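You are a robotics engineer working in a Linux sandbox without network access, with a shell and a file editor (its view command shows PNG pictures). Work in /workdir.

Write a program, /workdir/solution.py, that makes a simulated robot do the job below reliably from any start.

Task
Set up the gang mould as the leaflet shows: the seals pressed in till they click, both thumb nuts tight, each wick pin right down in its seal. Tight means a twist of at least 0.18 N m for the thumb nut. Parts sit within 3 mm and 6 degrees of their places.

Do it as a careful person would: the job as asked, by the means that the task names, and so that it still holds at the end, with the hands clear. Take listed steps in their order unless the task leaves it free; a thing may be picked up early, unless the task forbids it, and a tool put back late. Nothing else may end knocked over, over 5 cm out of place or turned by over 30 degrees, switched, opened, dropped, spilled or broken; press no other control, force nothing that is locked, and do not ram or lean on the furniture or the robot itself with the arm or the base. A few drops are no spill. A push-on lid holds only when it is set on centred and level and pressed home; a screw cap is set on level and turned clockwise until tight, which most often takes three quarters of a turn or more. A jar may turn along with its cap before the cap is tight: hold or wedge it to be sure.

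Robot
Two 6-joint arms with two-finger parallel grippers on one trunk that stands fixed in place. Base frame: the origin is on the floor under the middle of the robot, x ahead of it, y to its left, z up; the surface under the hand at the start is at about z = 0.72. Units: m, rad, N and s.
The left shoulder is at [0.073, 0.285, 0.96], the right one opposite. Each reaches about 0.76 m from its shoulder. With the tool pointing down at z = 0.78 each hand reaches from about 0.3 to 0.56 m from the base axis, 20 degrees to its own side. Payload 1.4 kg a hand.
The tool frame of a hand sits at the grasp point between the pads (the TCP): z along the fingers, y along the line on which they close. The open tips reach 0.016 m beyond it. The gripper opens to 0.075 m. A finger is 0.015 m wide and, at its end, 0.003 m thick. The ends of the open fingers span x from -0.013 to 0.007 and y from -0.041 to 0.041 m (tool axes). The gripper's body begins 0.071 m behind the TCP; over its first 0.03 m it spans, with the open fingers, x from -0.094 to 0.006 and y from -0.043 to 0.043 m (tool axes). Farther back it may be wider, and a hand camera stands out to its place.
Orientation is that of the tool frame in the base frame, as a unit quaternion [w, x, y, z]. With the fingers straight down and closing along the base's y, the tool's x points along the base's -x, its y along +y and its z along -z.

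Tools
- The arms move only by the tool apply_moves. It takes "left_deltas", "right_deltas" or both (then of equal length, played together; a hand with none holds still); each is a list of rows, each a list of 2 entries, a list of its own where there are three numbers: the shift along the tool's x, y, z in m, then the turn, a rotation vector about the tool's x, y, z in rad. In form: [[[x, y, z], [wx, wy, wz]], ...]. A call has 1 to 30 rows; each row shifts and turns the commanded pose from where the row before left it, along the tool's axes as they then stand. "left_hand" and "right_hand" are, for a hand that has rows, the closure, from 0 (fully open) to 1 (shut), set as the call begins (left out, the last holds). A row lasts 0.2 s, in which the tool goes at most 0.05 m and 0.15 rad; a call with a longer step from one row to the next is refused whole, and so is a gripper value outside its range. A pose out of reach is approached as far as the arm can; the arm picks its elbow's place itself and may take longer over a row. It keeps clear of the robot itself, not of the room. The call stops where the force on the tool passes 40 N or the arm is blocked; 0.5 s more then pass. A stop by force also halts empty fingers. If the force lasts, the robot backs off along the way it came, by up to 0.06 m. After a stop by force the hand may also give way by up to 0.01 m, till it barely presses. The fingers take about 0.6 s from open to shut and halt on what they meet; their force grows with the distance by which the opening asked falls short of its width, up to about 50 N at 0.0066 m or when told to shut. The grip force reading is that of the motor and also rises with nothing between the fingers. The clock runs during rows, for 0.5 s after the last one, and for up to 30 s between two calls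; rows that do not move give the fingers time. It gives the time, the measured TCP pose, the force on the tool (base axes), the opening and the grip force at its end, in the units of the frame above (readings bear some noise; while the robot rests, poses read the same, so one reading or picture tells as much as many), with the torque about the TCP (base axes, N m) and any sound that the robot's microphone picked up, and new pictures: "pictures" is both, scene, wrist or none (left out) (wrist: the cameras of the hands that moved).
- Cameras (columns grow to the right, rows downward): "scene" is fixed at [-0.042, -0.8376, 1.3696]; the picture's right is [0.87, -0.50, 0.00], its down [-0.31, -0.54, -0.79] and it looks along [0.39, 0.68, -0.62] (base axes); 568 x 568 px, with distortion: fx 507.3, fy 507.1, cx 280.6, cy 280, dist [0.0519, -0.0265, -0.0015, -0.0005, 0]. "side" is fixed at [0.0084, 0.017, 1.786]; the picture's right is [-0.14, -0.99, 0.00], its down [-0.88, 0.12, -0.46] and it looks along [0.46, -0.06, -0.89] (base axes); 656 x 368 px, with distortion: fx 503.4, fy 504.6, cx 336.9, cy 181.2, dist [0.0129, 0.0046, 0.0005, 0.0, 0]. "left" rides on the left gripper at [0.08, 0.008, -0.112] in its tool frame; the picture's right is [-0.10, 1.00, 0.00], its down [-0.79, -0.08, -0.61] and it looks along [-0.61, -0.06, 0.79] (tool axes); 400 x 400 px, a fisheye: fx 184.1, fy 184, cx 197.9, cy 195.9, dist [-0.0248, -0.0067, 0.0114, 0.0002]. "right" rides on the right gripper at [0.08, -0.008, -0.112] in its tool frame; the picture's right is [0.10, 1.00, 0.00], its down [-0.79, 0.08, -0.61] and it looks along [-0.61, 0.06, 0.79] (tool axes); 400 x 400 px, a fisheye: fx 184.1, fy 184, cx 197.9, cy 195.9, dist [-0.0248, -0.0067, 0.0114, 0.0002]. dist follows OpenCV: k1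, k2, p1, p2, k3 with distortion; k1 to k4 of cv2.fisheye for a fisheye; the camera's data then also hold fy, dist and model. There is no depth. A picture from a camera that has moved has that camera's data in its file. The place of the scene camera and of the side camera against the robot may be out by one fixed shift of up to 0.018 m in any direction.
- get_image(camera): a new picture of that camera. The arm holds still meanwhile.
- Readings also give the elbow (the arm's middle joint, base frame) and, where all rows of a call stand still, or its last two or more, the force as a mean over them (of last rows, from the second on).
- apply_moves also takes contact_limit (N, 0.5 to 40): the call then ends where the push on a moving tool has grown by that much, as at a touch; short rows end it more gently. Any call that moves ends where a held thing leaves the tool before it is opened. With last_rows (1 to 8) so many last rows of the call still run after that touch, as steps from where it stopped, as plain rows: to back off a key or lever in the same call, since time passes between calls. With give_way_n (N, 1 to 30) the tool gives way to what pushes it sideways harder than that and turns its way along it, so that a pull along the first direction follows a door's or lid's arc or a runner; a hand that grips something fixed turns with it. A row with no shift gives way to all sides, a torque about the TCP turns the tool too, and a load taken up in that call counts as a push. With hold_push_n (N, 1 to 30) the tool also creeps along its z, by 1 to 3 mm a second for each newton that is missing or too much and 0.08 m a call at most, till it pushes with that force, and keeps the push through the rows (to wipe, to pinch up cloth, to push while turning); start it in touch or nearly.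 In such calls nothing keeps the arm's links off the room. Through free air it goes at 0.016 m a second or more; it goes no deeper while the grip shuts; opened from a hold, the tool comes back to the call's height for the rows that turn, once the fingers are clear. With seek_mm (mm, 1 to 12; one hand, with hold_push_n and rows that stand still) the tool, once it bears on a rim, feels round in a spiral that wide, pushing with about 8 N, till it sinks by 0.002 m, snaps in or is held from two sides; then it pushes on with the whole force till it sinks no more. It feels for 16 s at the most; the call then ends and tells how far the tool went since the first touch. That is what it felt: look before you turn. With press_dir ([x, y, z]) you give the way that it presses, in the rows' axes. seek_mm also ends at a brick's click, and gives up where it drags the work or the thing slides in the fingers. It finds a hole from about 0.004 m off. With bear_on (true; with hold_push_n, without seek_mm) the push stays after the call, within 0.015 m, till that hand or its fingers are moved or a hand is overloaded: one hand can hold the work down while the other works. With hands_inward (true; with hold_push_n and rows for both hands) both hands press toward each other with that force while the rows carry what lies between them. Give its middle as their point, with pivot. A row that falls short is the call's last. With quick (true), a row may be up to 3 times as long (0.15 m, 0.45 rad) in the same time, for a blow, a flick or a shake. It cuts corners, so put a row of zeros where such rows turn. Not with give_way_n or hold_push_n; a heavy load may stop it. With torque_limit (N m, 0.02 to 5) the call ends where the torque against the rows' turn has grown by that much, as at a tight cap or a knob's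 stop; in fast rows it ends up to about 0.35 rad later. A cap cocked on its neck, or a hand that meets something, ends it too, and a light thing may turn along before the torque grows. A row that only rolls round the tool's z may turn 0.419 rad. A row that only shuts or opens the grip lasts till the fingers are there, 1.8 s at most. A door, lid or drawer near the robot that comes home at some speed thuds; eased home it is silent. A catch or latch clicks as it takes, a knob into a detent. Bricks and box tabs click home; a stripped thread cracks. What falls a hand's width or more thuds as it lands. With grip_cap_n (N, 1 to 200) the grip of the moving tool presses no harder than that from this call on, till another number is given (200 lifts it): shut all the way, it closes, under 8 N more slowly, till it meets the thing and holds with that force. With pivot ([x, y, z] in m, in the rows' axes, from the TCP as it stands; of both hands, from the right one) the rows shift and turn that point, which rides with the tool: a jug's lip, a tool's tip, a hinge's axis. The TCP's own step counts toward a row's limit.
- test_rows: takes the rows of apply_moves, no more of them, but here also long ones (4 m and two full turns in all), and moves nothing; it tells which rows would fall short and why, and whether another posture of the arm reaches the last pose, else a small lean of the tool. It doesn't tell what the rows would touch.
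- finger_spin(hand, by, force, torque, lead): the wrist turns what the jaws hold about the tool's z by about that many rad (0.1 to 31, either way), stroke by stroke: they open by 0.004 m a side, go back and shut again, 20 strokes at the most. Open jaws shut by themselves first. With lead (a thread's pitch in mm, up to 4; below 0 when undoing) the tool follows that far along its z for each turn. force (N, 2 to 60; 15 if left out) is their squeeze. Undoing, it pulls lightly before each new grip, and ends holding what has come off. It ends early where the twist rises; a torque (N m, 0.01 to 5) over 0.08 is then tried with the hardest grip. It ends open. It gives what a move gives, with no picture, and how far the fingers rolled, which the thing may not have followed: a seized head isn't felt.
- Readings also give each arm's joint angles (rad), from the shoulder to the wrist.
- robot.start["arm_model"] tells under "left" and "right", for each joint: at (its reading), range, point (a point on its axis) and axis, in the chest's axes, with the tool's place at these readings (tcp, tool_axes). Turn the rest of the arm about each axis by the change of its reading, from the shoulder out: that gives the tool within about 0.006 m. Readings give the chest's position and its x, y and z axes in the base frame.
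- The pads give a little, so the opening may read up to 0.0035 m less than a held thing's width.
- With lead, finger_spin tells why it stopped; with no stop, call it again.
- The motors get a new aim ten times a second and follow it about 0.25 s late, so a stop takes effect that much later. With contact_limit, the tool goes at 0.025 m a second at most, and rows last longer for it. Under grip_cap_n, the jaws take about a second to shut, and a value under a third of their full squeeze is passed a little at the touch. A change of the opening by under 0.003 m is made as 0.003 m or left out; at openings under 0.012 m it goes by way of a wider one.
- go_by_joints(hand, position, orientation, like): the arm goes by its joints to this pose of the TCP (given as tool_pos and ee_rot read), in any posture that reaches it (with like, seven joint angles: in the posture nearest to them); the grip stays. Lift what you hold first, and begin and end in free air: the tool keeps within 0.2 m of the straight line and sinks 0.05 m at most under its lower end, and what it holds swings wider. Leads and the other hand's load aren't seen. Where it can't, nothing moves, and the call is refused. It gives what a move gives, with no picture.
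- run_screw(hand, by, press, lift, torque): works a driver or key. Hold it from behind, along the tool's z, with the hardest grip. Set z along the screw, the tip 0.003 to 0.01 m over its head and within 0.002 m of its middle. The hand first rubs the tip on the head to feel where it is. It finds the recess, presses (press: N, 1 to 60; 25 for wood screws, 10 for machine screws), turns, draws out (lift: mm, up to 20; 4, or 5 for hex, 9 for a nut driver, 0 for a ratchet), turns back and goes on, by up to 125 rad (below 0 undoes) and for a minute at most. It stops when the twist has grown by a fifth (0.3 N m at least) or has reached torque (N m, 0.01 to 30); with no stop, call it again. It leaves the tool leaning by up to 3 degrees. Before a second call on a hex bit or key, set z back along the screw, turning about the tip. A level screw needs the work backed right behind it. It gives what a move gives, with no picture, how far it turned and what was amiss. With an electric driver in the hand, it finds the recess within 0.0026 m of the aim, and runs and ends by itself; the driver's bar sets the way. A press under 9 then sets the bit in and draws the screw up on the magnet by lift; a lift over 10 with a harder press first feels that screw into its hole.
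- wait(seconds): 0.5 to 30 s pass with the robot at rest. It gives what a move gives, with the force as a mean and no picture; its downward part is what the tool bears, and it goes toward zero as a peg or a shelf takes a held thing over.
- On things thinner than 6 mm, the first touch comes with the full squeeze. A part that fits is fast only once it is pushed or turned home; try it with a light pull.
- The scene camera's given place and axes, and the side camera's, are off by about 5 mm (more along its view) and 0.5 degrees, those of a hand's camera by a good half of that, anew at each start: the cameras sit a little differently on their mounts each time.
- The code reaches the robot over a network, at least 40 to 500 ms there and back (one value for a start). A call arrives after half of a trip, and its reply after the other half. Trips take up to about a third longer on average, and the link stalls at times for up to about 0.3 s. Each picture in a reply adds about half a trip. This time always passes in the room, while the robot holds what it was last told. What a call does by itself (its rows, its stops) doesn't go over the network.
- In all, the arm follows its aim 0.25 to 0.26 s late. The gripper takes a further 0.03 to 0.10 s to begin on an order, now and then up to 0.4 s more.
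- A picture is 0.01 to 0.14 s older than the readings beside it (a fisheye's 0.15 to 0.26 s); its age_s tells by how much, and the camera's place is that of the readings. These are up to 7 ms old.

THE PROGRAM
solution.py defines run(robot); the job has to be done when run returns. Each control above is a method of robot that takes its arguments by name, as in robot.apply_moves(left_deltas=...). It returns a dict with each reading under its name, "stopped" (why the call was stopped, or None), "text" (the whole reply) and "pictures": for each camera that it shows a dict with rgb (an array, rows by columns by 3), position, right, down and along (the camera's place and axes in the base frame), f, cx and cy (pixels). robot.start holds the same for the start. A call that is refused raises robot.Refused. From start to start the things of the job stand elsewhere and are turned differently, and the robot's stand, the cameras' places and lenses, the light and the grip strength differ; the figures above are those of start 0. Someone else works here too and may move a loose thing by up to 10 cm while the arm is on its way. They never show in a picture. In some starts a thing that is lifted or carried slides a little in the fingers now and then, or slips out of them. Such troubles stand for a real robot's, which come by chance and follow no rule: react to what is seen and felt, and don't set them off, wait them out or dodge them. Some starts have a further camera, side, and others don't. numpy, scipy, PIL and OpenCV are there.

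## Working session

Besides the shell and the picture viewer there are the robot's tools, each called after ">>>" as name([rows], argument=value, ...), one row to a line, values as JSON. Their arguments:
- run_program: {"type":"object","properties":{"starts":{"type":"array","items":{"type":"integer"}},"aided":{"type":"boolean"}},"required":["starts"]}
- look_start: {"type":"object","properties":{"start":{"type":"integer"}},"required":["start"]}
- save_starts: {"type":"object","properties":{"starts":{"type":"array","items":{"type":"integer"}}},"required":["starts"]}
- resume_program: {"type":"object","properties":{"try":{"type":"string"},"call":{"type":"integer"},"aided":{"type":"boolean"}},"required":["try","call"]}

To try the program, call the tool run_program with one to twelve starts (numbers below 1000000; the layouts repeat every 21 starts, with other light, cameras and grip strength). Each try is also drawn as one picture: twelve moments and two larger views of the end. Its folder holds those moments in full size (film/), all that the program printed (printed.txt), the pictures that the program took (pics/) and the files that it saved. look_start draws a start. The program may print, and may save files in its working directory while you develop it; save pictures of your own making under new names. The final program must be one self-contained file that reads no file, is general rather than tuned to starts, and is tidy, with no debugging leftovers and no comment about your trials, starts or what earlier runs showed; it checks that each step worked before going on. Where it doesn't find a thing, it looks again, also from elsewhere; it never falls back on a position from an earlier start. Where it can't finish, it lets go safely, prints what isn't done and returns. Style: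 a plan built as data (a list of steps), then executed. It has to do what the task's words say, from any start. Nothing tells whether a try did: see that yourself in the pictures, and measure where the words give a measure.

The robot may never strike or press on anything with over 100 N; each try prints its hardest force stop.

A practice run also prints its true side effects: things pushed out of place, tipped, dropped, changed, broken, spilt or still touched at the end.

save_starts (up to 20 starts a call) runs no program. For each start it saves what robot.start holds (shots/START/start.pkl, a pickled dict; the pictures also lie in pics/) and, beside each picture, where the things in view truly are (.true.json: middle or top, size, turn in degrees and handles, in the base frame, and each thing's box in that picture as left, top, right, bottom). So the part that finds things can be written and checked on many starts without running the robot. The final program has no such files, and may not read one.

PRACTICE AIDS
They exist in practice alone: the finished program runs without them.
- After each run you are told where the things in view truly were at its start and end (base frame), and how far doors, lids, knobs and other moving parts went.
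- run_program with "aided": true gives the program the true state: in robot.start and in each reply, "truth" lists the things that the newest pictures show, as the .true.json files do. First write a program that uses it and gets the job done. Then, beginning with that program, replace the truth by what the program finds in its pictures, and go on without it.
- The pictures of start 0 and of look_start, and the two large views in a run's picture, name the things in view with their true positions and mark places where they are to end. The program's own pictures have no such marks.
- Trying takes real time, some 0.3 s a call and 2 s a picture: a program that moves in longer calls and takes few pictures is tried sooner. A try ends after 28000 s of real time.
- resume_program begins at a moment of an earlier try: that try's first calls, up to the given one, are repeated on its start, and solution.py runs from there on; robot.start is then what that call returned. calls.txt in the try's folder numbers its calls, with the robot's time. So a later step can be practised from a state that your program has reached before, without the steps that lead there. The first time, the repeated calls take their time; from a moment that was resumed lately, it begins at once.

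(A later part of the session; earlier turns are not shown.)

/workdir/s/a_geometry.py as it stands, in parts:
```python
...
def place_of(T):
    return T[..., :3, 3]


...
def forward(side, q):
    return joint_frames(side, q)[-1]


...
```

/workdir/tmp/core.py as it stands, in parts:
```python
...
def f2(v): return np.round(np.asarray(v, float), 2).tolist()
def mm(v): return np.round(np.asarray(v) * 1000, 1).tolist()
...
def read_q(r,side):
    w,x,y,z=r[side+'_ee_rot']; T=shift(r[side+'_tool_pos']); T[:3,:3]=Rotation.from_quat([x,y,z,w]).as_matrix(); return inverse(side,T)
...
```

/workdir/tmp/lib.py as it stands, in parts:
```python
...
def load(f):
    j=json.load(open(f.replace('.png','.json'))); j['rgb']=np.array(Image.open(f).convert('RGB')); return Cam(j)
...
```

```bash
cd /workdir && for s in 3 28; do echo "=== $s"; grep -E "^ *[0-9.]* *(move|inspect|DONE|TROUBLE|final)|gripped|locate|!" runs/027_start$s/notes.txt | cut -c1-200; done; tail -30 runs/027_start10/notes.txt | cut -c1-200
```

```text
=== 3
move tube right [4.35, 65.0, 0.0, 80.0] [369.3, -346.8, 738.7]
   locate tube 142 0.84 [0.2, 0.7, 0.1]
   locate tube 128 0.83 [0.0, -0.4, 0.5]
   gripped 37.2 60.3
inspect 92 tube [348.8, -302.3] [338.0, -282.0] [[0.95, 87.63], [0.86, 88.2], [0.39, 178.22], [0.36, 1.49]] 0.95
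move tube right [3.92, 75.0, 87.63, 8.0] [434.2, -248.7, 722.6]
   locate tube 145 0.43 [-2.0, -0.8, -0.2]
   locate tube 147 0.41 [-1.3, -0.4, 0.1]
   gripped 36.3 60.0
DONE tube
move seal right [10.79, 45.0, 0.0, 84.0] [325.0, -280.0, 738.9]
   locate seal 74 0.89 [0.2, 5.4, -0.1]
   locate seal 72 0.83 [0.2, 0.5, 0.2]
   gripped 34.4 9.7
inspect 127 seal [323.4, -285.6] [328.0, -312.0] [[1.28, 179.22], [0.93, 113.23], [0.87, 88.33], [0.8, 89.81]] 1.28
inspect 167 seal [328.5, -316.6] [328.0, -316.0] [[1.33, 178.98], [0.79, 113.56], [0.77, 89.34], [0.76, 89.56]] 1.33
move seal right [10.19, -135.0, 178.98, 113.0] [327.3, -289.0, 740.2]
   locate seal 75 0.81 [1.4, 2.0, -0.1]
   locate seal 74 0.62 [3.1, 0.1, -0.1]
   gripped 35.0 11.0
inspect 188 seal [322.0, -289.1] [320.0, -284.0] [[1.22, 111.91], [0.96, 90.46], [0.71, 90.94], [0.67, 179.95]] 1.22
move seal left [5.95, -65.0, 111.91, 35.0] [297.5, 241.4, 730.9]
   locate seal 61 0.85 [-0.7, -6.7, -0.2]
   locate seal 58 1.0 [1.6, 0.1, 0.3]
   gripped 35.0 10.5
inspect 209 seal [299.2, 241.6] [306.0, 244.0] [[1.49, 0.38], [0.84, 179.97], [0.64, 113.49], [0.63, 90.29]] 1.49
DONE seal
move nut left [inf, -180.0, 0.0, 90.0] [338.0, -285.0, 734.6]
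TROUBLE nut inf
move cap right [10.17, 45.0, 0.0, 84.0] [276.3, -306.5, 742.9]
   locate cap 70 0.64 [0.7, -2.0, -0.2]
   locate cap 75 0.65 [0.4, 0.3, -0.4]
   gripped 44.6 16.9
inspect 235 cap [278.0, -298.6] [282.0, -296.0] [[1.19, 90.57], [1.18, 89.39], [0.38, 0.41], [0.36, 179.77]] 1.18
move cap right [4.11, 140.0, 89.39, 150.0] [276.8, -298.1, 745.0]
   locate cap 70 0.86 [2.2, 2.1, 0.2]
   locate cap 65 0.95 [0.7, 1.6, 0.1]
   gripped 44.6 17.2
inspect 291 cap [289.1, -306.2] [290.0, -304.0] [[1.51, 179.65], [1.07, 1.44], [0.6, 89.7], [0.6, 90.52]] 1.51
move cap right [10.6, 150.0, 179.65, 97.0] [336.3, -261.4, 744.7]
   locate cap 54 1.0 [0.5, 1.1, -0.0]
   locate cap 54 0.98 [0.2, -0.1, 0.2]
   gripped 44.0 17.0
inspect 314 cap [331.9, -256.3] [334.0, -260.0] [[1.18, 90.82], [1.17, 89.15], [0.31, 0.1], [0.22, 179.65]] 1.17
move cap right [3.72, 85.0, 89.15, 35.0] [381.3, -192.8, 733.2]
   locate cap 69 0.81 [0.5, 0.4, -0.2]
   locate cap 70 0.79 [-0.1, -0.8, -0.1]
   gripped 44.6 16.6
inspect 336 cap [375.4, -199.2] [368.0, -198.0] [[1.49, 0.07], [1.26, 179.28], [0.66, 89.57], [0.57, 89.47]] 1.49
DONE cap
move pin right [5.31, 65.0, 0.0, 88.0] [392.5, -401.8, 721.9]
   locate pin 74 0.85 [0.2, -2.5, -0.1]
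   locate pin 73 0.81 [-1.6, 0.9, 0.7]
   gripped 11.2 60.9
inspect 394 pin [313.2, -289.7] [318.0, -292.0] [[1.09, 88.85], [0.68, 98.19], [0.46, 74.14], [0.4, 87.59]] 1.09
final [4.66]
   locate pin 133 0.82 [-4.0, 2.7, -0.0]
   locate pin 127 0.8 [-0.5, 0.5, -0.7]
   gripped 11.5 60.4
TROUBLE pin the right hand cannot reach
TROUBLE 417 turn the right hand cannot reach
TROUBLE 420 turn the right hand cannot reach
TROUBLE 423 turn the right hand cannot reach
TROUBLE 426 turn the right hand cannot reach
TROUBLE 429 turn the right hand cannot reach
TROUBLE 432 turn the right hand cannot reach
TROUBLE 435 turn the right hand cannot reach
TROUBLE 437 turn the right hand cannot reach
TROUBLE 439 turn the right hand cannot reach
TROUBLE 441 turn the right hand cannot reach
=== 28
move tube left [4.46, 65.0, 0.0, 80.0] [370.7, 316.8, 738.7]
   locate tube 143 0.72 [0.7, 0.6, -0.7]
   locate tube 127 0.76 [0.3, 1.9, 0.2]
   gripped 36.4 58.4
inspect 91 tube [405.7, 275.3] [392.0, 292.0] [[0.74, 87.43], [0.66, 88.07], [0.5, 179.47], [0.36, 1.39]] 0.74
move tube left [4.1, 75.0, 87.43, 8.0] [408.7, 250.8, 722.6]
   locate tube 145 0.5 [0.8, -0.9, -1.7]
   locate tube 147 0.49 [-0.6, -0.1, -0.7]
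   gripped 37.2 58.3
DONE tube
move seal left [11.54, -30.0, 0.0, 84.0] [405.0, 105.0, 738.9]
   locate seal 59 0.56 [-0.6, 1.0, -0.1]
   locate seal 49 0.61 [-0.5, -0.4, -0.1]
   gripped 33.8 13.0
inspect 127 seal [400.8, 104.7] [376.0, 108.0] [[1.29, 179.92], [0.78, 89.77], [0.74, 0.16], [0.73, 113.2]] 1.29
inspect 169 seal [370.5, 107.9] [370.0, 108.0] [[1.24, 179.44], [0.72, 113.53], [0.64, 89.52], [0.64, 113.38]] 1.24
move seal left [11.04, -130.0, 179.44, 113.0] [404.6, 105.0, 740.2]
   locate seal 73 0.74 [1.8, 1.2, -0.1]
   locate seal 70 0.59 [1.5, 1.5, -0.2]
   gripped 34.6 12.8
inspect 190 seal [399.2, 104.4] [382.0, 112.0] [[1.3, 179.78], [0.77, 89.85], [0.7, 89.51], [0.7, 113.11]] 1.3
move seal left [10.96, -130.0, 179.78, 113.0] [404.6, 105.0, 740.2]
   locate seal 74 0.74 [2.3, 2.1, -0.1]
   locate seal 70 0.79 [1.6, 1.6, -0.2]
   gripped 34.8 12.0
inspect 211 seal [397.0, 105.6] [380.0, 112.0] [[1.33, 179.76], [0.77, 89.79], [0.72, 89.44], [0.67, 0.25]] 1.33
move seal left [10.96, -130.0, 179.76, 113.0] [404.6, 105.0, 740.2]
   locate seal 74 0.77 [2.2, 2.4, -0.0]
   locate seal 70 0.81 [1.6, 1.3, -0.2]
   gripped 34.8 13.0
inspect 234 seal [399.4, 105.1] [394.0, 106.0] [[1.17, 113.14], [0.93, 91.32], [0.64, 113.26], [0.62, 90.09]] 1.17
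move seal left [6.38, -65.0, 113.14, 35.0] [443.6, 177.5, 730.9]
   locate seal 60 0.48 [1.7, 2.2, -0.1]
   locate seal 58 0.36 [3.0, -1.1, -0.3]
   gripped 35.1 11.7
inspect 256 seal [440.1, 178.6] [438.0, 178.0] [[1.41, 0.29], [0.79, 179.93], [0.66, 113.53], [0.57, 89.61]] 1.41
DONE seal
move nut right [10.2, -40.0, 0.0, 90.0] [396.3, 111.5, 734.6]
   locate nut 50 0.44 [1.2, -1.0, 0.0]
   locate nut 51 0.37 [-1.0, -1.2, 0.0]
   gripped 28.6 23.3
inspect 277 nut [384.1, 104.7] [390.0, 108.0] [[1.09, 90.27], [0.78, 49.21], [0.68, 90.25], [0.65, 49.04]] 1.09
move nut left [4.3, -105.0, 90.27, 150.0] [390.6, 108.3, 745.0]
   locate nut 58 0.66 [-1.2, -0.1, -0.0]
   locate nut 59 0.69 [0.5, 0.4, 0.2]
   gripped 28.6 22.0
inspect 333 nut [383.1, 105.2] [382.0, 106.0] [[1.34, 179.69], [1.02, 0.12], [0.63, 49.56], [0.52, 89.94]] 1.34
move nut left [12.43, -135.0, 179.69, 97.0] [280.0, 192.9, 737.0]
   locate nut 59 0.71 [1.7, 3.1, -0.1]
   locate nut 58 0.55 [0.3, 0.4, -0.1]
   gripped 28.6 21.8
inspect 353 nut [276.9, 179.1] [292.0, 184.0] [[1.05, 89.96], [0.93, 48.79], [0.74, 90.15], [0.61, 48.98]] 1.05
move nut left [5.06, 65.0, 89.96, 18.0] [381.5, 103.0, 722.5]
   locate nut 63 0.37 [-0.7, -1.3, -0.1]
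   locate nut 69 0.57 [0.1, -0.1, -0.0]
   gripped 29.1 22.4
inspect 376 nut [383.0, 104.4] [382.0, 104.0] [[1.39, 0.12], [1.38, 179.8], [1.19, 49.05], [1.01, 48.41]] 1.39
DONE nut
move cap right [10.71, -35.0, 0.0, 84.0] [280.0, 187.5, 742.9]
   locate cap 76 0.99 [0.7, 0.1, -0.2]
   locate cap 54 0.44 [-1.0, 1.7, -0.2]
   gripped 43.7 17.2
inspect 403 cap [281.8, 178.1] [280.0, 182.0] [[1.12, 89.54], [1.08, 90.33], [0.59, 179.92], [0.41, 0.25]] 1.12
move cap left [4.24, 140.0, 89.54, 150.0] [458.1, 281.8, 745.0]
   locate cap 70 0.76 [0.3, -5.9, -0.3]
   locate cap 54 0.74 [-1.4, -1.1, 0.7]
   gripped 44.7 16.9
inspect 459 cap [428.2, -521.5] [430.0, -522.0] [[1.52, 0.45], [1.15, 179.16], [0.54, 90.28], [0.49, 89.82]] 1.52
inspect 467 cap [459.4, 300.2] [460.0, 300.0] [[1.4, 179.29], [1.03, 1.22], [0.43, 90.73], [0.42, 89.32]] 1.4
TROUBLE cap no hand gets near the cap
move pin right [5.1, 60.0, 0.0, 80.0] [213.5, 295.1, 721.5]
   locate pin 78 0.76 [2.2, 1.7, 0.2]
   locate pin 73 0.77 [-1.2, 0.2, 1.4]
   gripped 11.4 57.6
inspect 528 pin [295.4, 186.1] [296.0, 190.0] [[0.75, 87.15], [0.56, 98.09], [0.42, 88.09], [0.34, 73.81]] 0.75
move pin left [9.19, 130.0, 87.15, 88.0] [280.0, 314.9, 721.9]
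   locate pin 120 0.6 [-0.2, -1.8, 0.6]
   ! 531 stopped in row 5 (left hand): the force on the tool passed its limit at 40 N (the readings are from after the stop); the commanded pose is now the measured one
TROUBLE pin the left arm stopped: stopped in row 5 (left hand): the force on the tool passed its limit at 40 N (the readings are from after the stop); the commanded pose is now the measured one
  found seal [501.7, 157.6] 844 0.75
  found seal [357.6, -304.8] 649 0.52
  found seal [393.8, 222.3] 771 0.6
  found cap [441.2, -513.9] 352 0.68
  found cap [460.6, -397.0] 457 0.66
  found cap [461.3, -308.6] 565 0.64
  found cap [357.0, -124.0] 617 0.63
  found cap [805.4, -77.8] 531 0.16
  found nut [549.1, -404.3] 603 0.84
  found nut [381.8, 86.5] 829 0.45
  found nut [460.5, -400.3] 247 0.55
  found nut [441.1, -515.2] 204 0.58
  lying nut [384.0, 86.0, 720.0] [0.95, 0.93, 92.41]
  lying nut [540.0, -392.0, 720.0] [0.79, 0.91, 0.02]
   look 470 (140, 0.9, [0.6, 1.1, -0.1])
   look 472 (113, 0.92, [-0.8, 1.4, -1.3])
   look 474 (75, 1.0, [-0.3, 0.0, 0.5])
inspect 474 pin [353.8, 144.1] [354.0, 146.0] [[0.79, 84.44], [0.53, 98.23], [0.38, 99.95], [0.38, 88.62]] 0.79
final [3.99]
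   look 476 None
   locate pin 132 0.49 [0.4, -1.0, -0.1]
   look 478 (57, 0.84, [1.0, 0.0, -0.6])
   locate pin 127 0.5 [0.8, -1.8, -0.7]
   settle 4 [-0.9, 0.4, 2.9]
   gripped 11.7 58.7
TROUBLE pin the left hand cannot reach
   press 1.6 0.0 10.0 37.7 [0.55, -0.39, 1.0]
   let go 14.0 [4.7, 5.3, 5.9, 6.6, 7.3, 8.0]
== ck 494 t 1386.2 over
real 2016 sim 1389.3 calls 495 cpu 432
```

```bash
cd /workdir; ls runs/027_start3
```

```text
calls.txt
ck
film
film.png
log.pkl
notes.txt
pics
printed.txt
solution.py
views.pk
```

```bash
cd /workdir && cat s/a_geometry.py | sed -n 60,161p; grep -n "def hand_balls" -A22 s/b_shapes.py; sed -n 1,200p tmp/core.py | head -60
```

```text
    return np.concatenate([T[..., :3, 3], Rotation.from_matrix(T[..., :3, :3]).as_rotvec()], -1)


inv = np.linalg.inv


def norm(vectors):
    return np.linalg.norm(vectors, axis=-1)


def place_of(T):
    return T[..., :3, 3]


def carry(T, points):
    """Points of a frame, seen from outside it; T may be a stack of poses."""
    points = np.asarray(points, float)
    if points.ndim == 1:
        return T[..., :3, :3] @ points + place_of(T)
    return points @ np.swapaxes(T[..., :3, :3], -1, -2) + place_of(T)[..., None, :]


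def standing(x, y, z=TABLE, yaw=0.0):
    return shift(np.stack(np.broadcast_arrays(x, y, z), -1)) @ turn(2, yaw)


def yaw_of(T):
    return np.arctan2(T[..., 1, 0], T[..., 0, 0])


def tilt_of(T):
    return np.arccos(np.clip(T[..., 2, 2], -1, 1))


def spread(xy, z, tilt, yaw):
    """Covariance of a pose from its standard deviations."""
    return np.diag(np.square([xy, xy, z, tilt, tilt, yaw]))


# ---------------------------------------------------------------- the arm's kinematics

SHOULDER = {"left": np.array([0.06, 0.3, 0.96]), "right": np.array([0.06, -0.3, 0.96])}
UPPER_ARM, FOREARM, FOREARM_BEND = 0.264, np.hypot(0.245, 0.06), np.arctan2(0.06, 0.245)
LINKS = shift([[0, 0, 0], [0.02, 0, 0], [0, 0, UPPER_ARM], [0.245, 0, 0.06], [0, 0, -0.074], [0, 0, 0]])
JOINT_AXES = (2, 1, 1, 1, 0, 2)
JOINT_ZEROS = np.array([0, 0, 1, 1, 0, 0]) * np.pi / 2
JOINT_LIMITS = np.array([[-2.0, -1.536, 0.035, -1.536, -1.536, -2.059], [2.0, 2.059, 3.054, 1.536, 1.536, 2.059]])
JOINT_STIFFNESS = np.array([80, 80, 80, 10, 10, 10.0])
FINGERS_DOWN = turn(1, np.pi)
FLANGE_TO_TOOL = FINGERS_DOWN @ shift([0.044, 0, 0.1663])


def leaning(yaw, pitch):
    """Tool orientation: the fingers point `pitch` off the vertical toward `yaw` and close on a level line."""
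    return turn(2, yaw) @ turn(1, -np.asarray(pitch)) @ FINGERS_DOWN


def joint_frames(side, q):
    """The frames of the six joints, then the tool's."""
    T, frames = shift(SHOULDER[side]), []
    for j in range(6):
        T = T @ LINKS[j] @ turn(JOINT_AXES[j], q[..., j] - JOINT_ZEROS[j])
        frames.append(T)
    return frames + [T @ FLANGE_TO_TOOL]


def forward(side, q):
    return joint_frames(side, q)[-1]


def inverse(side, T):
    """Joint angles for tool poses; NaN where a pose is too far away."""
    flange = T @ inv(FLANGE_TO_TOOL)
    wrist = place_of(flange) - SHOULDER[side]
    azimuth = np.arctan2(wrist[..., 1], wrist[..., 0])
    local = turn(2, -azimuth) @ flange
    pitch = np.arctan2(-local[..., 0, 2], local[..., 2, 2])
    roll = np.arcsin(np.clip(-local[..., 1, 2], -1, 1))
    spin = np.arctan2(local[..., 1, 0], local[..., 1, 1])
    out = norm(wrist[..., :2]) - 0.074 * np.sin(pitch) - 0.02
    up = wrist[..., 2] + 0.074 * np.cos(pitch)
    cosine = (out ** 2 + up ** 2 - UPPER_ARM ** 2 - FOREARM ** 2) / (2 * UPPER_ARM * FOREARM)
    bend = np.arccos(np.where(abs(cosine) < 1, cosine, np.nan))
    lift = np.arctan2(out, up) - np.arctan2(FOREARM * np.sin(bend), UPPER_ARM + FOREARM * np.cos(bend))
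    elbow = bend + FOREARM_BEND
    return np.stack([azimuth, lift, elbow, np.pi - lift - elbow - pitch, roll, spin], -1)


def joint_room(q):
    """How far the joints are from their limits and from a stretched elbow; negative if out of reach."""
    room = np.minimum(q - JOINT_LIMITS[0], JOINT_LIMITS[1] - q).min(-1)
    return np.nan_to_num(np.minimum(room, (q[..., 2] - FOREARM_BEND - 0.2) / 2), nan=-1.0)


def levers(side, q, point):
    """Motion of a point that rides on the tool (three rows) and the tool's turn (three rows) per joint."""
    frames = joint_frames(side, q)
    axes = np.stack([frames[j][..., :3, JOINT_AXES[j]] for j in range(6)], -2)
    pivots = np.stack([place_of(frame) for frame in frames[:6]], -2)
    return np.swapaxes(np.concatenate([np.cross(axes, point[..., None, :] - pivots), axes], -1), -1, -2)


197:def hand_balls(opening):
198-    """Balls (x, y, z, radius) that fill the hand, with some margin on all but the fingers."""
199-    balls = [[x, s * (opening / 2 + thick / 2), z - 0.001, thick / 2] for s in (-1, 1) for z, thick, front in FINGER[1:-1]
200-             for x in np.linspace(front + thick / 2, FINGER_BACK - thick / 2, 4)]
201-    balls += [[x, y, -0.086, 0.022] for x in (-0.079, -0.044, -0.008) for y in (-0.033, 0, 0.033)]
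202-    balls += [[-0.044, 0, z, 0.038] for z in (-0.125, -0.165, -0.205, -0.24)] + [[-0.09, 0, -0.175, 0.04]]
203-    balls += [[0.015, 0, -0.12, 0.02], [0.05, 0, -0.125, 0.02], [0.088, 0, -0.118, 0.027]]
204-    return np.array(balls)
205-
206-
import glob,pickle,sys,os,json,time
for _f in sorted(glob.glob('/workdir/s/[a-x]_*.py')): exec(compile(open(_f).read(),_f,'exec'))
from PIL import Image
def note(*a): pass
def f2(v): return np.round(np.asarray(v, float), 2).tolist()
def mm(v): return np.round(np.asarray(v) * 1000, 1).tolist()
np.set_printoptions(precision=4,suppress=True,linewidth=200)
def save(a,f='/workdir/tmp/a.png'): Image.fromarray(np.clip(a,0,255).astype(np.uint8)).save(f)
def up(a,k): return cv2.resize(a,None,fx=k,fy=k,interpolation=cv2.INTER_CUBIC)
def tile(ims,cols):
    h=max(i.shape[0] for i in ims); w=max(i.shape[1] for i in ims); rows=(len(ims)+cols-1)//cols
    W=np.zeros((rows*h,cols*w,3),np.uint8)
    for k,i in enumerate(ims): W[k//cols*h:k//cols*h+i.shape[0],k%cols*w:k%cols*w+i.shape[1]]=i
    return W
def read_q(r,side):
    w,x,y,z=r[side+'_ee_rot']; T=shift(r[side+'_tool_pos']); T[:3,:3]=Rotation.from_quat([x,y,z,w]).as_matrix(); return inverse(side,T)
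def views_of(run,skip=1):
    out=[];last={}
    for e in pickle.load(open(run+'/log.pkl','rb'))[:]:
        r=e[2]; last={**last,**r}
        if skip: skip-=1; continue
        for n,p in r.get('pictures',{}).items():
            if n in SHOULDER: out.append(View(p,n,read_q(last,n),last[n+'_gripper_width']))
    return out
def pinhole(v,target,half,n=400,things=(),blockers=(),upv=Z):
    "upright pinhole crop around a point, with model edges drawn"
    z=np.array(target,float)-v.eye; d=norm(z); z/=d; x=np.cross(z,upv); x/=norm(x); y=np.cross(z,x)
    t=half/d*np.linspace(-1,1,n)
    im=np.clip(cv2.remap(v.rgb,v.project(v.eye+z+t[None,:,None]*x+t[:,None,None]*y).astype(np.float32),None,cv2.INTER_LANCZOS4),0,255)
    for shape,pose in things:
        P=visible_edges(v,shape,pose,blockers)[0]-v.eye
        for u in (np.c_[P@x,P@y]/(P@z)[:,None]/(half/d)+1)*(n-1)/2:
            if np.all(abs(u)<1e4): cv2.circle(im,(int(round(u[0]*16)),int(round(u[1]*16))),14,(0,255,255),-1,cv2.LINE_AA,4)
    return im
def loadv(run):
    D,plate,base=pickle.load(open(run+'/views.pkl','rb')); V=[]
    for d in D: v=object.__new__(View); v.__dict__=d; V.append(v)
    return V,plate,base
def truths(s):
    out={}
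    for f in glob.glob('/workdir/shots/%d/pics/*.true.json'%(s%21)):
        T=json.load(open(f)); T=T['things'] if isinstance(T,dict) else T
        for t in T: out[(t['name'],tuple(t['centre']))]=t
    return list(out.values())
def gauge(s,plate):
    t=[t for t in truths(s) if t['name']=='clamp plate'][0]
    return plate@inv(standing(*t['centre'][:2],PLATE_REST,(t['yaw']+90)*DEG))
def loadd(run):
    out={}
    if os.path.exists(run+'/dev.pkl'): rows=pickle.load(open(run+'/dev.pkl','rb'))
    else:
        rows=[]; f=open(run+'/views.pk','rb')
        while f.peek(1):
            r=pickle.load(f)
            for k in ('rgb','clear'): r[1][k]=cv2.imdecode(r[1][k],-1)
            rows.append(r)
    for n,d,mount,parts,base in rows:
        v=object.__new__(View); v.__dict__=d; v.mount=mount; v.parts=parts; v.base=base; v.tool=v.pose@inv(mount); out[n]=v
    return out
SH=dict(seal=SEAL,tube=TUBE,nut=NUT,cap=CAP,pin=PIN,plate=PLATE)
```

View /workdir/runs/027_start28/film.png

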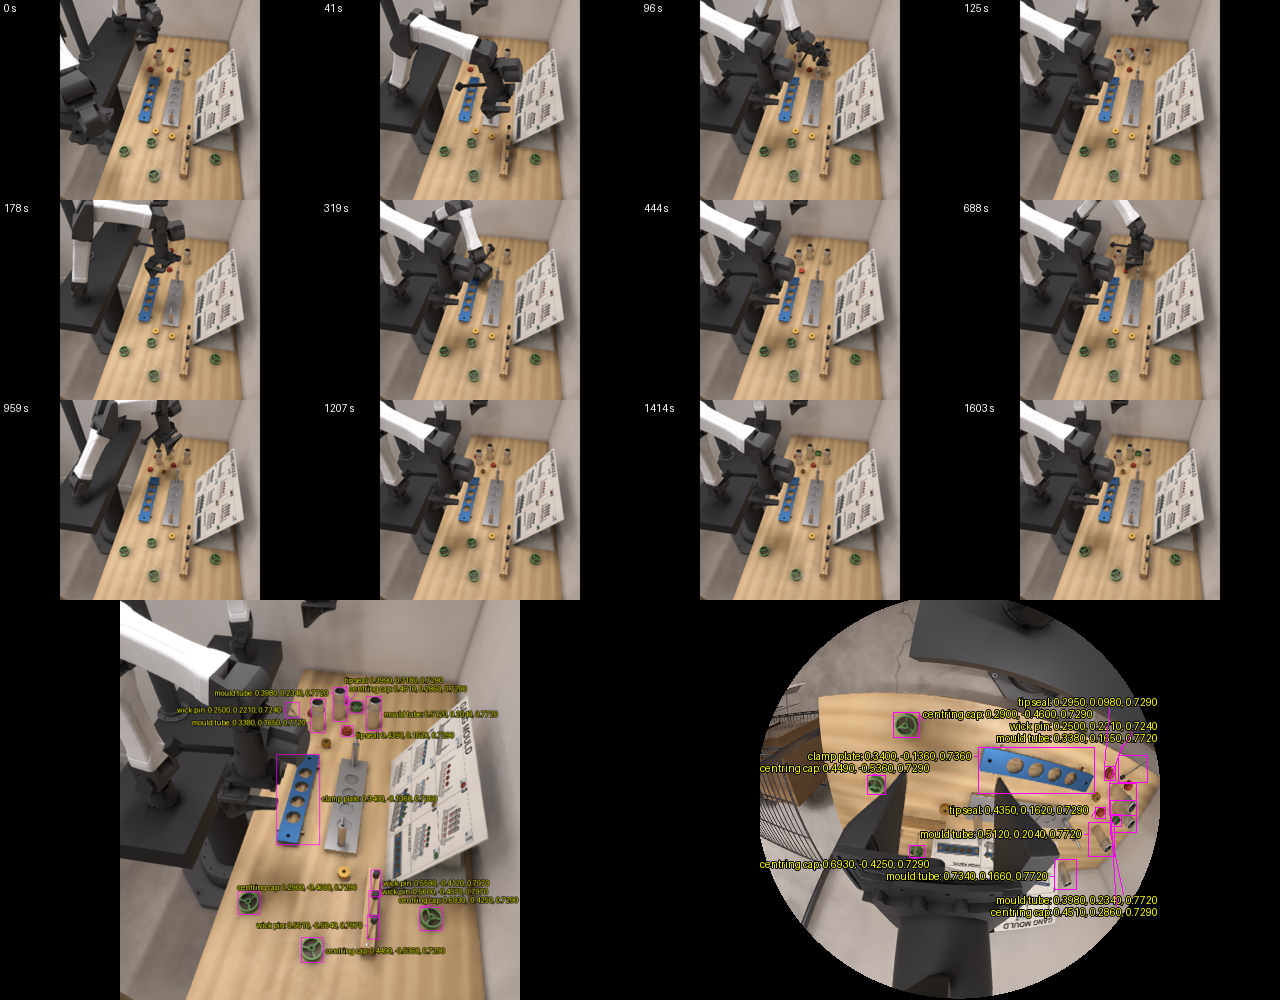

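```bash
cd /workdir && cat > tmp/q1.py <<'E'
exec(open('/workdir/tmp/core.py').read())
run,a,b,side=sys.argv[1],int(sys.argv[2]),int(sys.argv[3]),sys.argv[4]
L=pickle.load(open('runs/'+run+'/log.pkl','rb'))
for i in range(a,b+1):
    n,kw,r=L[i]
    if side+'_tool_pos' not in r: continue
    q=read_q(r,side); T=forward(side,q)
    print(i,round(r['clock'],1),len(kw.get(side+'_deltas',[])),mm(place_of(T)),'z',f2(T[:3,2]),'x',f2(T[:3,0]),'F',r[side+'_wrist_force'],mm(r[side+'_gripper_width']),'q',f2(q),(r.get('stopped') or '')[:50])
E
python3 tmp/q1.py 027_start28 528 534 left; python3 tmp/q1.py 027_start10 246 256 left; grep -n -B12 -A3 "TROUBLE nut" runs/027_start10/notes.txt | cut -c1-160;  grep -n -B8 -A3 "TROUBLE pin" runs/027_start28/notes.txt | cut -c1-160; python3 tmp/q1.py 027_start3 400 420 right
```

```text
528 1585.0 1 [280.7, 189.9, 771.6] z [0.22, -0.6, -0.77] x [-0.28, 0.72, -0.64] F [-0.6, 0.9, 1.2] 74.6 q [-0.21, 0.15, 2.78, -0.2, -0.57, -0.87] 
529 1590.9 6 [279.2, 204.4, 762.2] z [0.21, -0.7, -0.69] x [-0.63, 0.44, -0.64] F [-1.8, 0.2, -2.7] 47.6 q [0.0, 0.31, 2.71, -0.18, -0.77, -0.66] 
530 1592.0 1 [278.4, 204.5, 761.9] z [0.21, -0.7, -0.68] x [-0.63, 0.43, -0.64] F [-0.8, -1.1, 1.6] 31.7 q [0.01, 0.31, 2.71, -0.18, -0.77, -0.66] 
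531 1594.3 5 [285.8, 183.9, 739.5] z [0.22, -0.69, -0.69] x [-0.64, 0.43, -0.64] F [0.5, -0.1, 0.0] 31.7 q [-0.09, 0.46, 2.71, -0.41, -0.74, -0.52] stopped in row 5 (left hand): the force on the too
532 1595.4 1 [285.8, 183.9, 739.4] z [0.22, -0.69, -0.69] x [-0.64, 0.43, -0.64] F [-0.6, 0.3, 0.8] 31.7 q [-0.09, 0.46, 2.71, -0.41, -0.74, -0.52] 
533 1596.9 2 [282.6, 182.0, 741.6] z [0.21, -0.71, -0.68] x [-0.65, 0.42, -0.64] F [-0.9, 2.0, 3.1] 41.3 q [-0.09, 0.45, 2.71, -0.4, -0.76, -0.52] 
534 1598.8 5 [271.8, 209.9, 767.9] z [0.2, -0.71, -0.68] x [-0.65, 0.42, -0.63] F [1.2, 0.9, -3.8] 41.6 q [0.04, 0.28, 2.71, -0.1, -0.8, -0.69] 
246 731.7 17 [378.6, 72.3, 783.0] z [-0.33, -0.13, -0.94] x [-0.76, 0.63, 0.18] F [-1.0, -0.2, 0.4] 47.9 q [-0.52, 1.05, 1.12, 1.2, -0.28, -0.17] 
247 732.7 1 [378.7, 72.4, 783.1] z [-0.32, -0.13, -0.94] x [-0.76, 0.63, 0.17] F [-0.8, 1.0, 0.9] 47.9 q [-0.52, 1.05, 1.12, 1.2, -0.28, -0.17] 
248 734.8 5 [366.9, 68.2, 745.0] z [-0.3, -0.15, -0.94] x [-0.79, 0.59, 0.16] F [0.8, -0.1, 0.1] 47.9 q [-0.54, 1.05, 1.27, 1.01, -0.29, -0.11] 
249 735.8 1 [366.9, 68.2, 745.1] z [-0.3, -0.15, -0.94] x [-0.79, 0.59, 0.16] F [-0.1, -0.2, -0.5] 47.9 q [-0.54, 1.05, 1.27, 1.01, -0.29, -0.11] 
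250 737.0 1 [363.9, 65.4, 745.3] z [-0.31, -0.15, -0.94] x [-0.77, 0.61, 0.16] F [-6.2, 4.0, 1.2] 47.9 q [-0.55, 1.06, 1.26, 1.02, -0.29, -0.13] 
251 739.2 7 [363.3, 64.6, 744.3] z [-0.31, -0.14, -0.94] x [-0.77, 0.62, 0.16] F [1.2, -1.4, -0.8] 47.9 q [-0.55, 1.06, 1.25, 1.03, -0.29, -0.13] 
252 741.6 3 [362.9, 64.9, 743.9] z [-0.31, -0.14, -0.94] x [-0.77, 0.62, 0.16] F [-2.5, 0.9, -0.2] 29.2 q [-0.55, 1.06, 1.25, 1.03, -0.29, -0.13] 
253 742.6 1 [361.4, 64.8, 753.8] z [-0.31, -0.14, -0.94] x [-0.77, 0.62, 0.16] F [7.7, -3.5, -3.4] 29.2 q [-0.55, 1.04, 1.26, 1.04, -0.29, -0.13] 
254 746.7 14 [394.8, 102.6, 781.2] z [0.31, -0.3, -0.9] x [-0.74, 0.52, -0.43] F [-0.2, -0.2, 0.0] 0.0 q [-0.49, 0.49, 2.09, 0.12, -0.12, -0.11] stopped in row 8 (left hand): the held thing left 
255 747.7 1 [396.2, 102.4, 781.8] z [0.32, -0.31, -0.9] x [-0.74, 0.52, -0.44] F [-2.9, 0.0, 0.4] 0.0 q [-0.49, 0.49, 2.09, 0.12, -0.12, -0.11] 
256 749.2 2 [395.9, 101.9, 781.8] z [0.32, -0.31, -0.9] x [-0.74, 0.52, -0.44] F [0.3, -0.2, -1.1] 10.1 q [-0.49, 0.49, 2.09, 0.12, -0.13, -0.11] 
183-   look 241 (124, 0.98, [-0.2, 1.8, -1.2])
184-   look 243 (259, 0.97, [0.4, 1.5, -0.2])
185-   look 245 (316, 0.96, [-0.1, 0.4, -2.5])
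186-inspect 245 nut [352.7, 75.5] [358.0, 74.0] [[1.02, 91.52], [0.97, 49.28], [0.69, 49.16], [0.59, 89.84]] 1.02
187-move nut left [4.13, -105.0, 91.52, 150.0] [420.6, 131.8, 745.0]
188-   look 247 None
189-   locate nut 58 0.71 [0.7, 0.7, 0.2]
190-   look 249 None
191-   locate nut 60 0.93 [-1.8, -2.5, -0.1]
192-   settle 1 [-0.6, 0.4, 1.3]
193-   gripped 29.2 21.5
194-   ! 254 stopped in row 8 (left hand): the held thing left the tool; the commanded pose is now the measured one
195:TROUBLE nut the left arm stopped: stopped in row 8 (left hand): the held thing left the tool; the commanded pose is now the measured one
196-   look 260 (358, 0.86, [1.2, -0.2, 0.6])
197-   look 262 (191, 0.92, [0.8, -2.3, 1.0])
198-   look 264 (222, 0.91, [0.1, -1.2, -0.6])
418-   look 524 (241, 0.9, [1.5, 0.6, 0.2])
419-   look 526 (326, 0.95, [-0.4, -1.7, -1.8])
420-   look 528 (262, 0.66, [3.2, 0.5, 0.4])
421-inspect 528 pin [295.4, 186.1] [296.0, 190.0] [[0.75, 87.15], [0.56, 98.09], [0.42, 88.09], [0.34, 73.81]] 0.75
422-move pin left [9.19, 130.0, 87.15, 88.0] [280.0, 314.9, 721.9]
423-   look 530 (222, 0.64, [0.8, -0.2, 1.7])
424-   locate pin 120 0.6 [-0.2, -1.8, 0.6]
425-   ! 531 stopped in row 5 (left hand): the force on the tool passed its limit at 40 N (the readings are from after the stop); the commanded pose is now the 
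426:TROUBLE pin the left arm stopped: stopped in row 5 (left hand): the force on the tool passed its limit at 40 N (the readings are from after the stop); the c
427-== ck 535 t 1599.9 over
428-real 2340 sim 1603.3 calls 536 cpu 512
400 1017.1 7 [317.5, -275.3, 744.4] z [0.24, -0.35, -0.91] x [0.5, -0.76, 0.42] F [-0.9, -0.3, 0.4] 32.5 q [0.53, 0.51, 2.56, 0.04, -0.44, 1.63] 
401 1019.1 7 [320.3, -273.9, 743.2] z [0.24, -0.35, -0.91] x [0.5, -0.76, 0.42] F [0.8, 0.5, -0.1] 32.5 q [0.53, 0.52, 2.55, 0.04, -0.44, 1.63] 
402 1021.2 7 [319.5, -274.3, 742.3] z [0.24, -0.35, -0.91] x [0.5, -0.75, 0.42] F [-1.1, -0.5, 0.4] 32.5 q [0.53, 0.52, 2.55, 0.04, -0.43, 1.63] 
403 1023.2 7 [320.0, -274.8, 742.2] z [0.24, -0.35, -0.9] x [0.5, -0.75, 0.43] F [0.2, 0.1, 1.2] 32.5 q [0.53, 0.52, 2.55, 0.03, -0.44, 1.63] 
404 1024.7 3 [320.1, -274.3, 742.3] z [0.24, -0.35, -0.9] x [0.5, -0.75, 0.43] F [-0.3, -0.5, 0.5] 11.5 q [0.53, 0.52, 2.55, 0.03, -0.44, 1.63] 
405 1025.7 2 [317.4, -276.3, 757.1] z [0.24, -0.35, -0.9] x [0.5, -0.75, 0.43] F [0.7, 0.3, -1.8] 11.5 q [0.53, 0.45, 2.57, 0.09, -0.44, 1.63] 
406 1031.3 22 [428.9, -319.5, 922.9] z [0.6, 0.67, -0.43] x [-0.2, -0.4, -0.9] F [-0.6, -1.1, 2.1] 11.5 q [-0.39, 0.08, 2.27, 0.18, 1.01, 0.99] 
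407 1032.1 1 [429.0, -320.2, 922.6] z [0.6, 0.67, -0.43] x [-0.2, -0.4, -0.9] F [-0.8, -0.2, 0.8] 11.5 q [-0.39, 0.08, 2.27, 0.18, 1.01, 0.99] 
408 1034.1 6 [399.2, -359.7, 925.8] z [0.45, 0.5, -0.74] x [-0.41, -0.62, -0.67] F [-0.3, 0.0, -1.1] 11.5 q [-0.39, 0.08, 2.03, 0.73, 0.68, 1.22] 
409 1034.8 1 [399.2, -359.8, 925.7] z [0.45, 0.5, -0.74] x [-0.41, -0.62, -0.67] F [-0.4, 0.8, -0.9] 11.5 q [-0.39, 0.08, 2.03, 0.73, 0.68, 1.22] 
410 1036.0 2 [442.2, -396.8, 912.9] z [0.43, 0.44, -0.79] x [-0.44, -0.66, -0.61] F [-5.4, 3.6, -1.7] 11.5 q [-0.4, 0.3, 1.8, 0.78, 0.61, 1.27] 
411 1036.8 1 [442.3, -396.8, 913.0] z [0.43, 0.44, -0.79] x [-0.44, -0.66, -0.61] F [-2.1, 1.1, -0.5] 11.5 q [-0.4, 0.3, 1.8, 0.78, 0.61, 1.27] 
412 1040.7 15 [461.9, 40.9, 1035.5] z [0.53, 0.41, -0.75] x [-0.53, -0.53, -0.66] F [6.5, 6.4, 5.1] 11.5 q [0.72, 0.54, 1.05, 0.83, -0.04, 0.05] 
413 1042.5 6 [462.1, 43.7, 1019.2] z [0.52, 0.4, -0.75] x [-0.53, -0.54, -0.66] F [2.4, 2.1, 0.9] 11.5 q [0.73, 0.54, 1.11, 0.78, -0.05, 0.05] 
414 1043.2 1 [462.1, 43.7, 1019.2] z [0.52, 0.4, -0.75] x [-0.53, -0.54, -0.66] F [1.9, 1.9, 0.5] 11.5 q [0.73, 0.54, 1.11, 0.78, -0.05, 0.05] 
415 1044.2 0 [462.1, 43.7, 1019.2] z [0.52, 0.4, -0.75] x [-0.53, -0.54, -0.66] F [1.7, 1.6, 1.0] 11.5 q [0.73, 0.54, 1.11, 0.78, -0.05, 0.05] 
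416 1045.0 1 [458.4, 40.9, 1018.4] z [0.52, 0.4, -0.76] x [-0.53, -0.54, -0.65] F [-4.0, -4.2, -4.3] 11.5 q [0.73, 0.53, 1.12, 0.78, -0.05, 0.05] 
417 1045.7 1 [454.4, 38.7, 1030.9] z [0.51, 0.39, -0.76] x [-0.54, -0.55, -0.64] F [-4.2, -5.0, -4.1] 11.5 q [0.73, 0.53, 1.07, 0.85, -0.05, 0.05] 
418 1046.5 0 [454.7, 38.0, 1031.3] z [0.51, 0.39, -0.76] x [-0.54, -0.55, -0.64] F [0.0, 0.1, -1.7] 11.5 q [0.73, 0.52, 1.07, 0.85, -0.05, 0.05] 
419 1047.2 1 [452.3, 36.7, 1030.7] z [0.51, 0.39, -0.77] x [-0.54, -0.55, -0.64] F [0.4, 0.5, -0.9] 11.5 q [0.73, 0.52, 1.08, 0.85, -0.05, 0.05] 
420 1048.0 1 [449.2, 33.2, 1043.1] z [0.5, 0.39, -0.77] x [-0.55, -0.55, -0.63] F [-6.2, -6.2, -4.9] 11.5 q [0.73, 0.52, 1.02, 0.91, -0.05, 0.05] 
```

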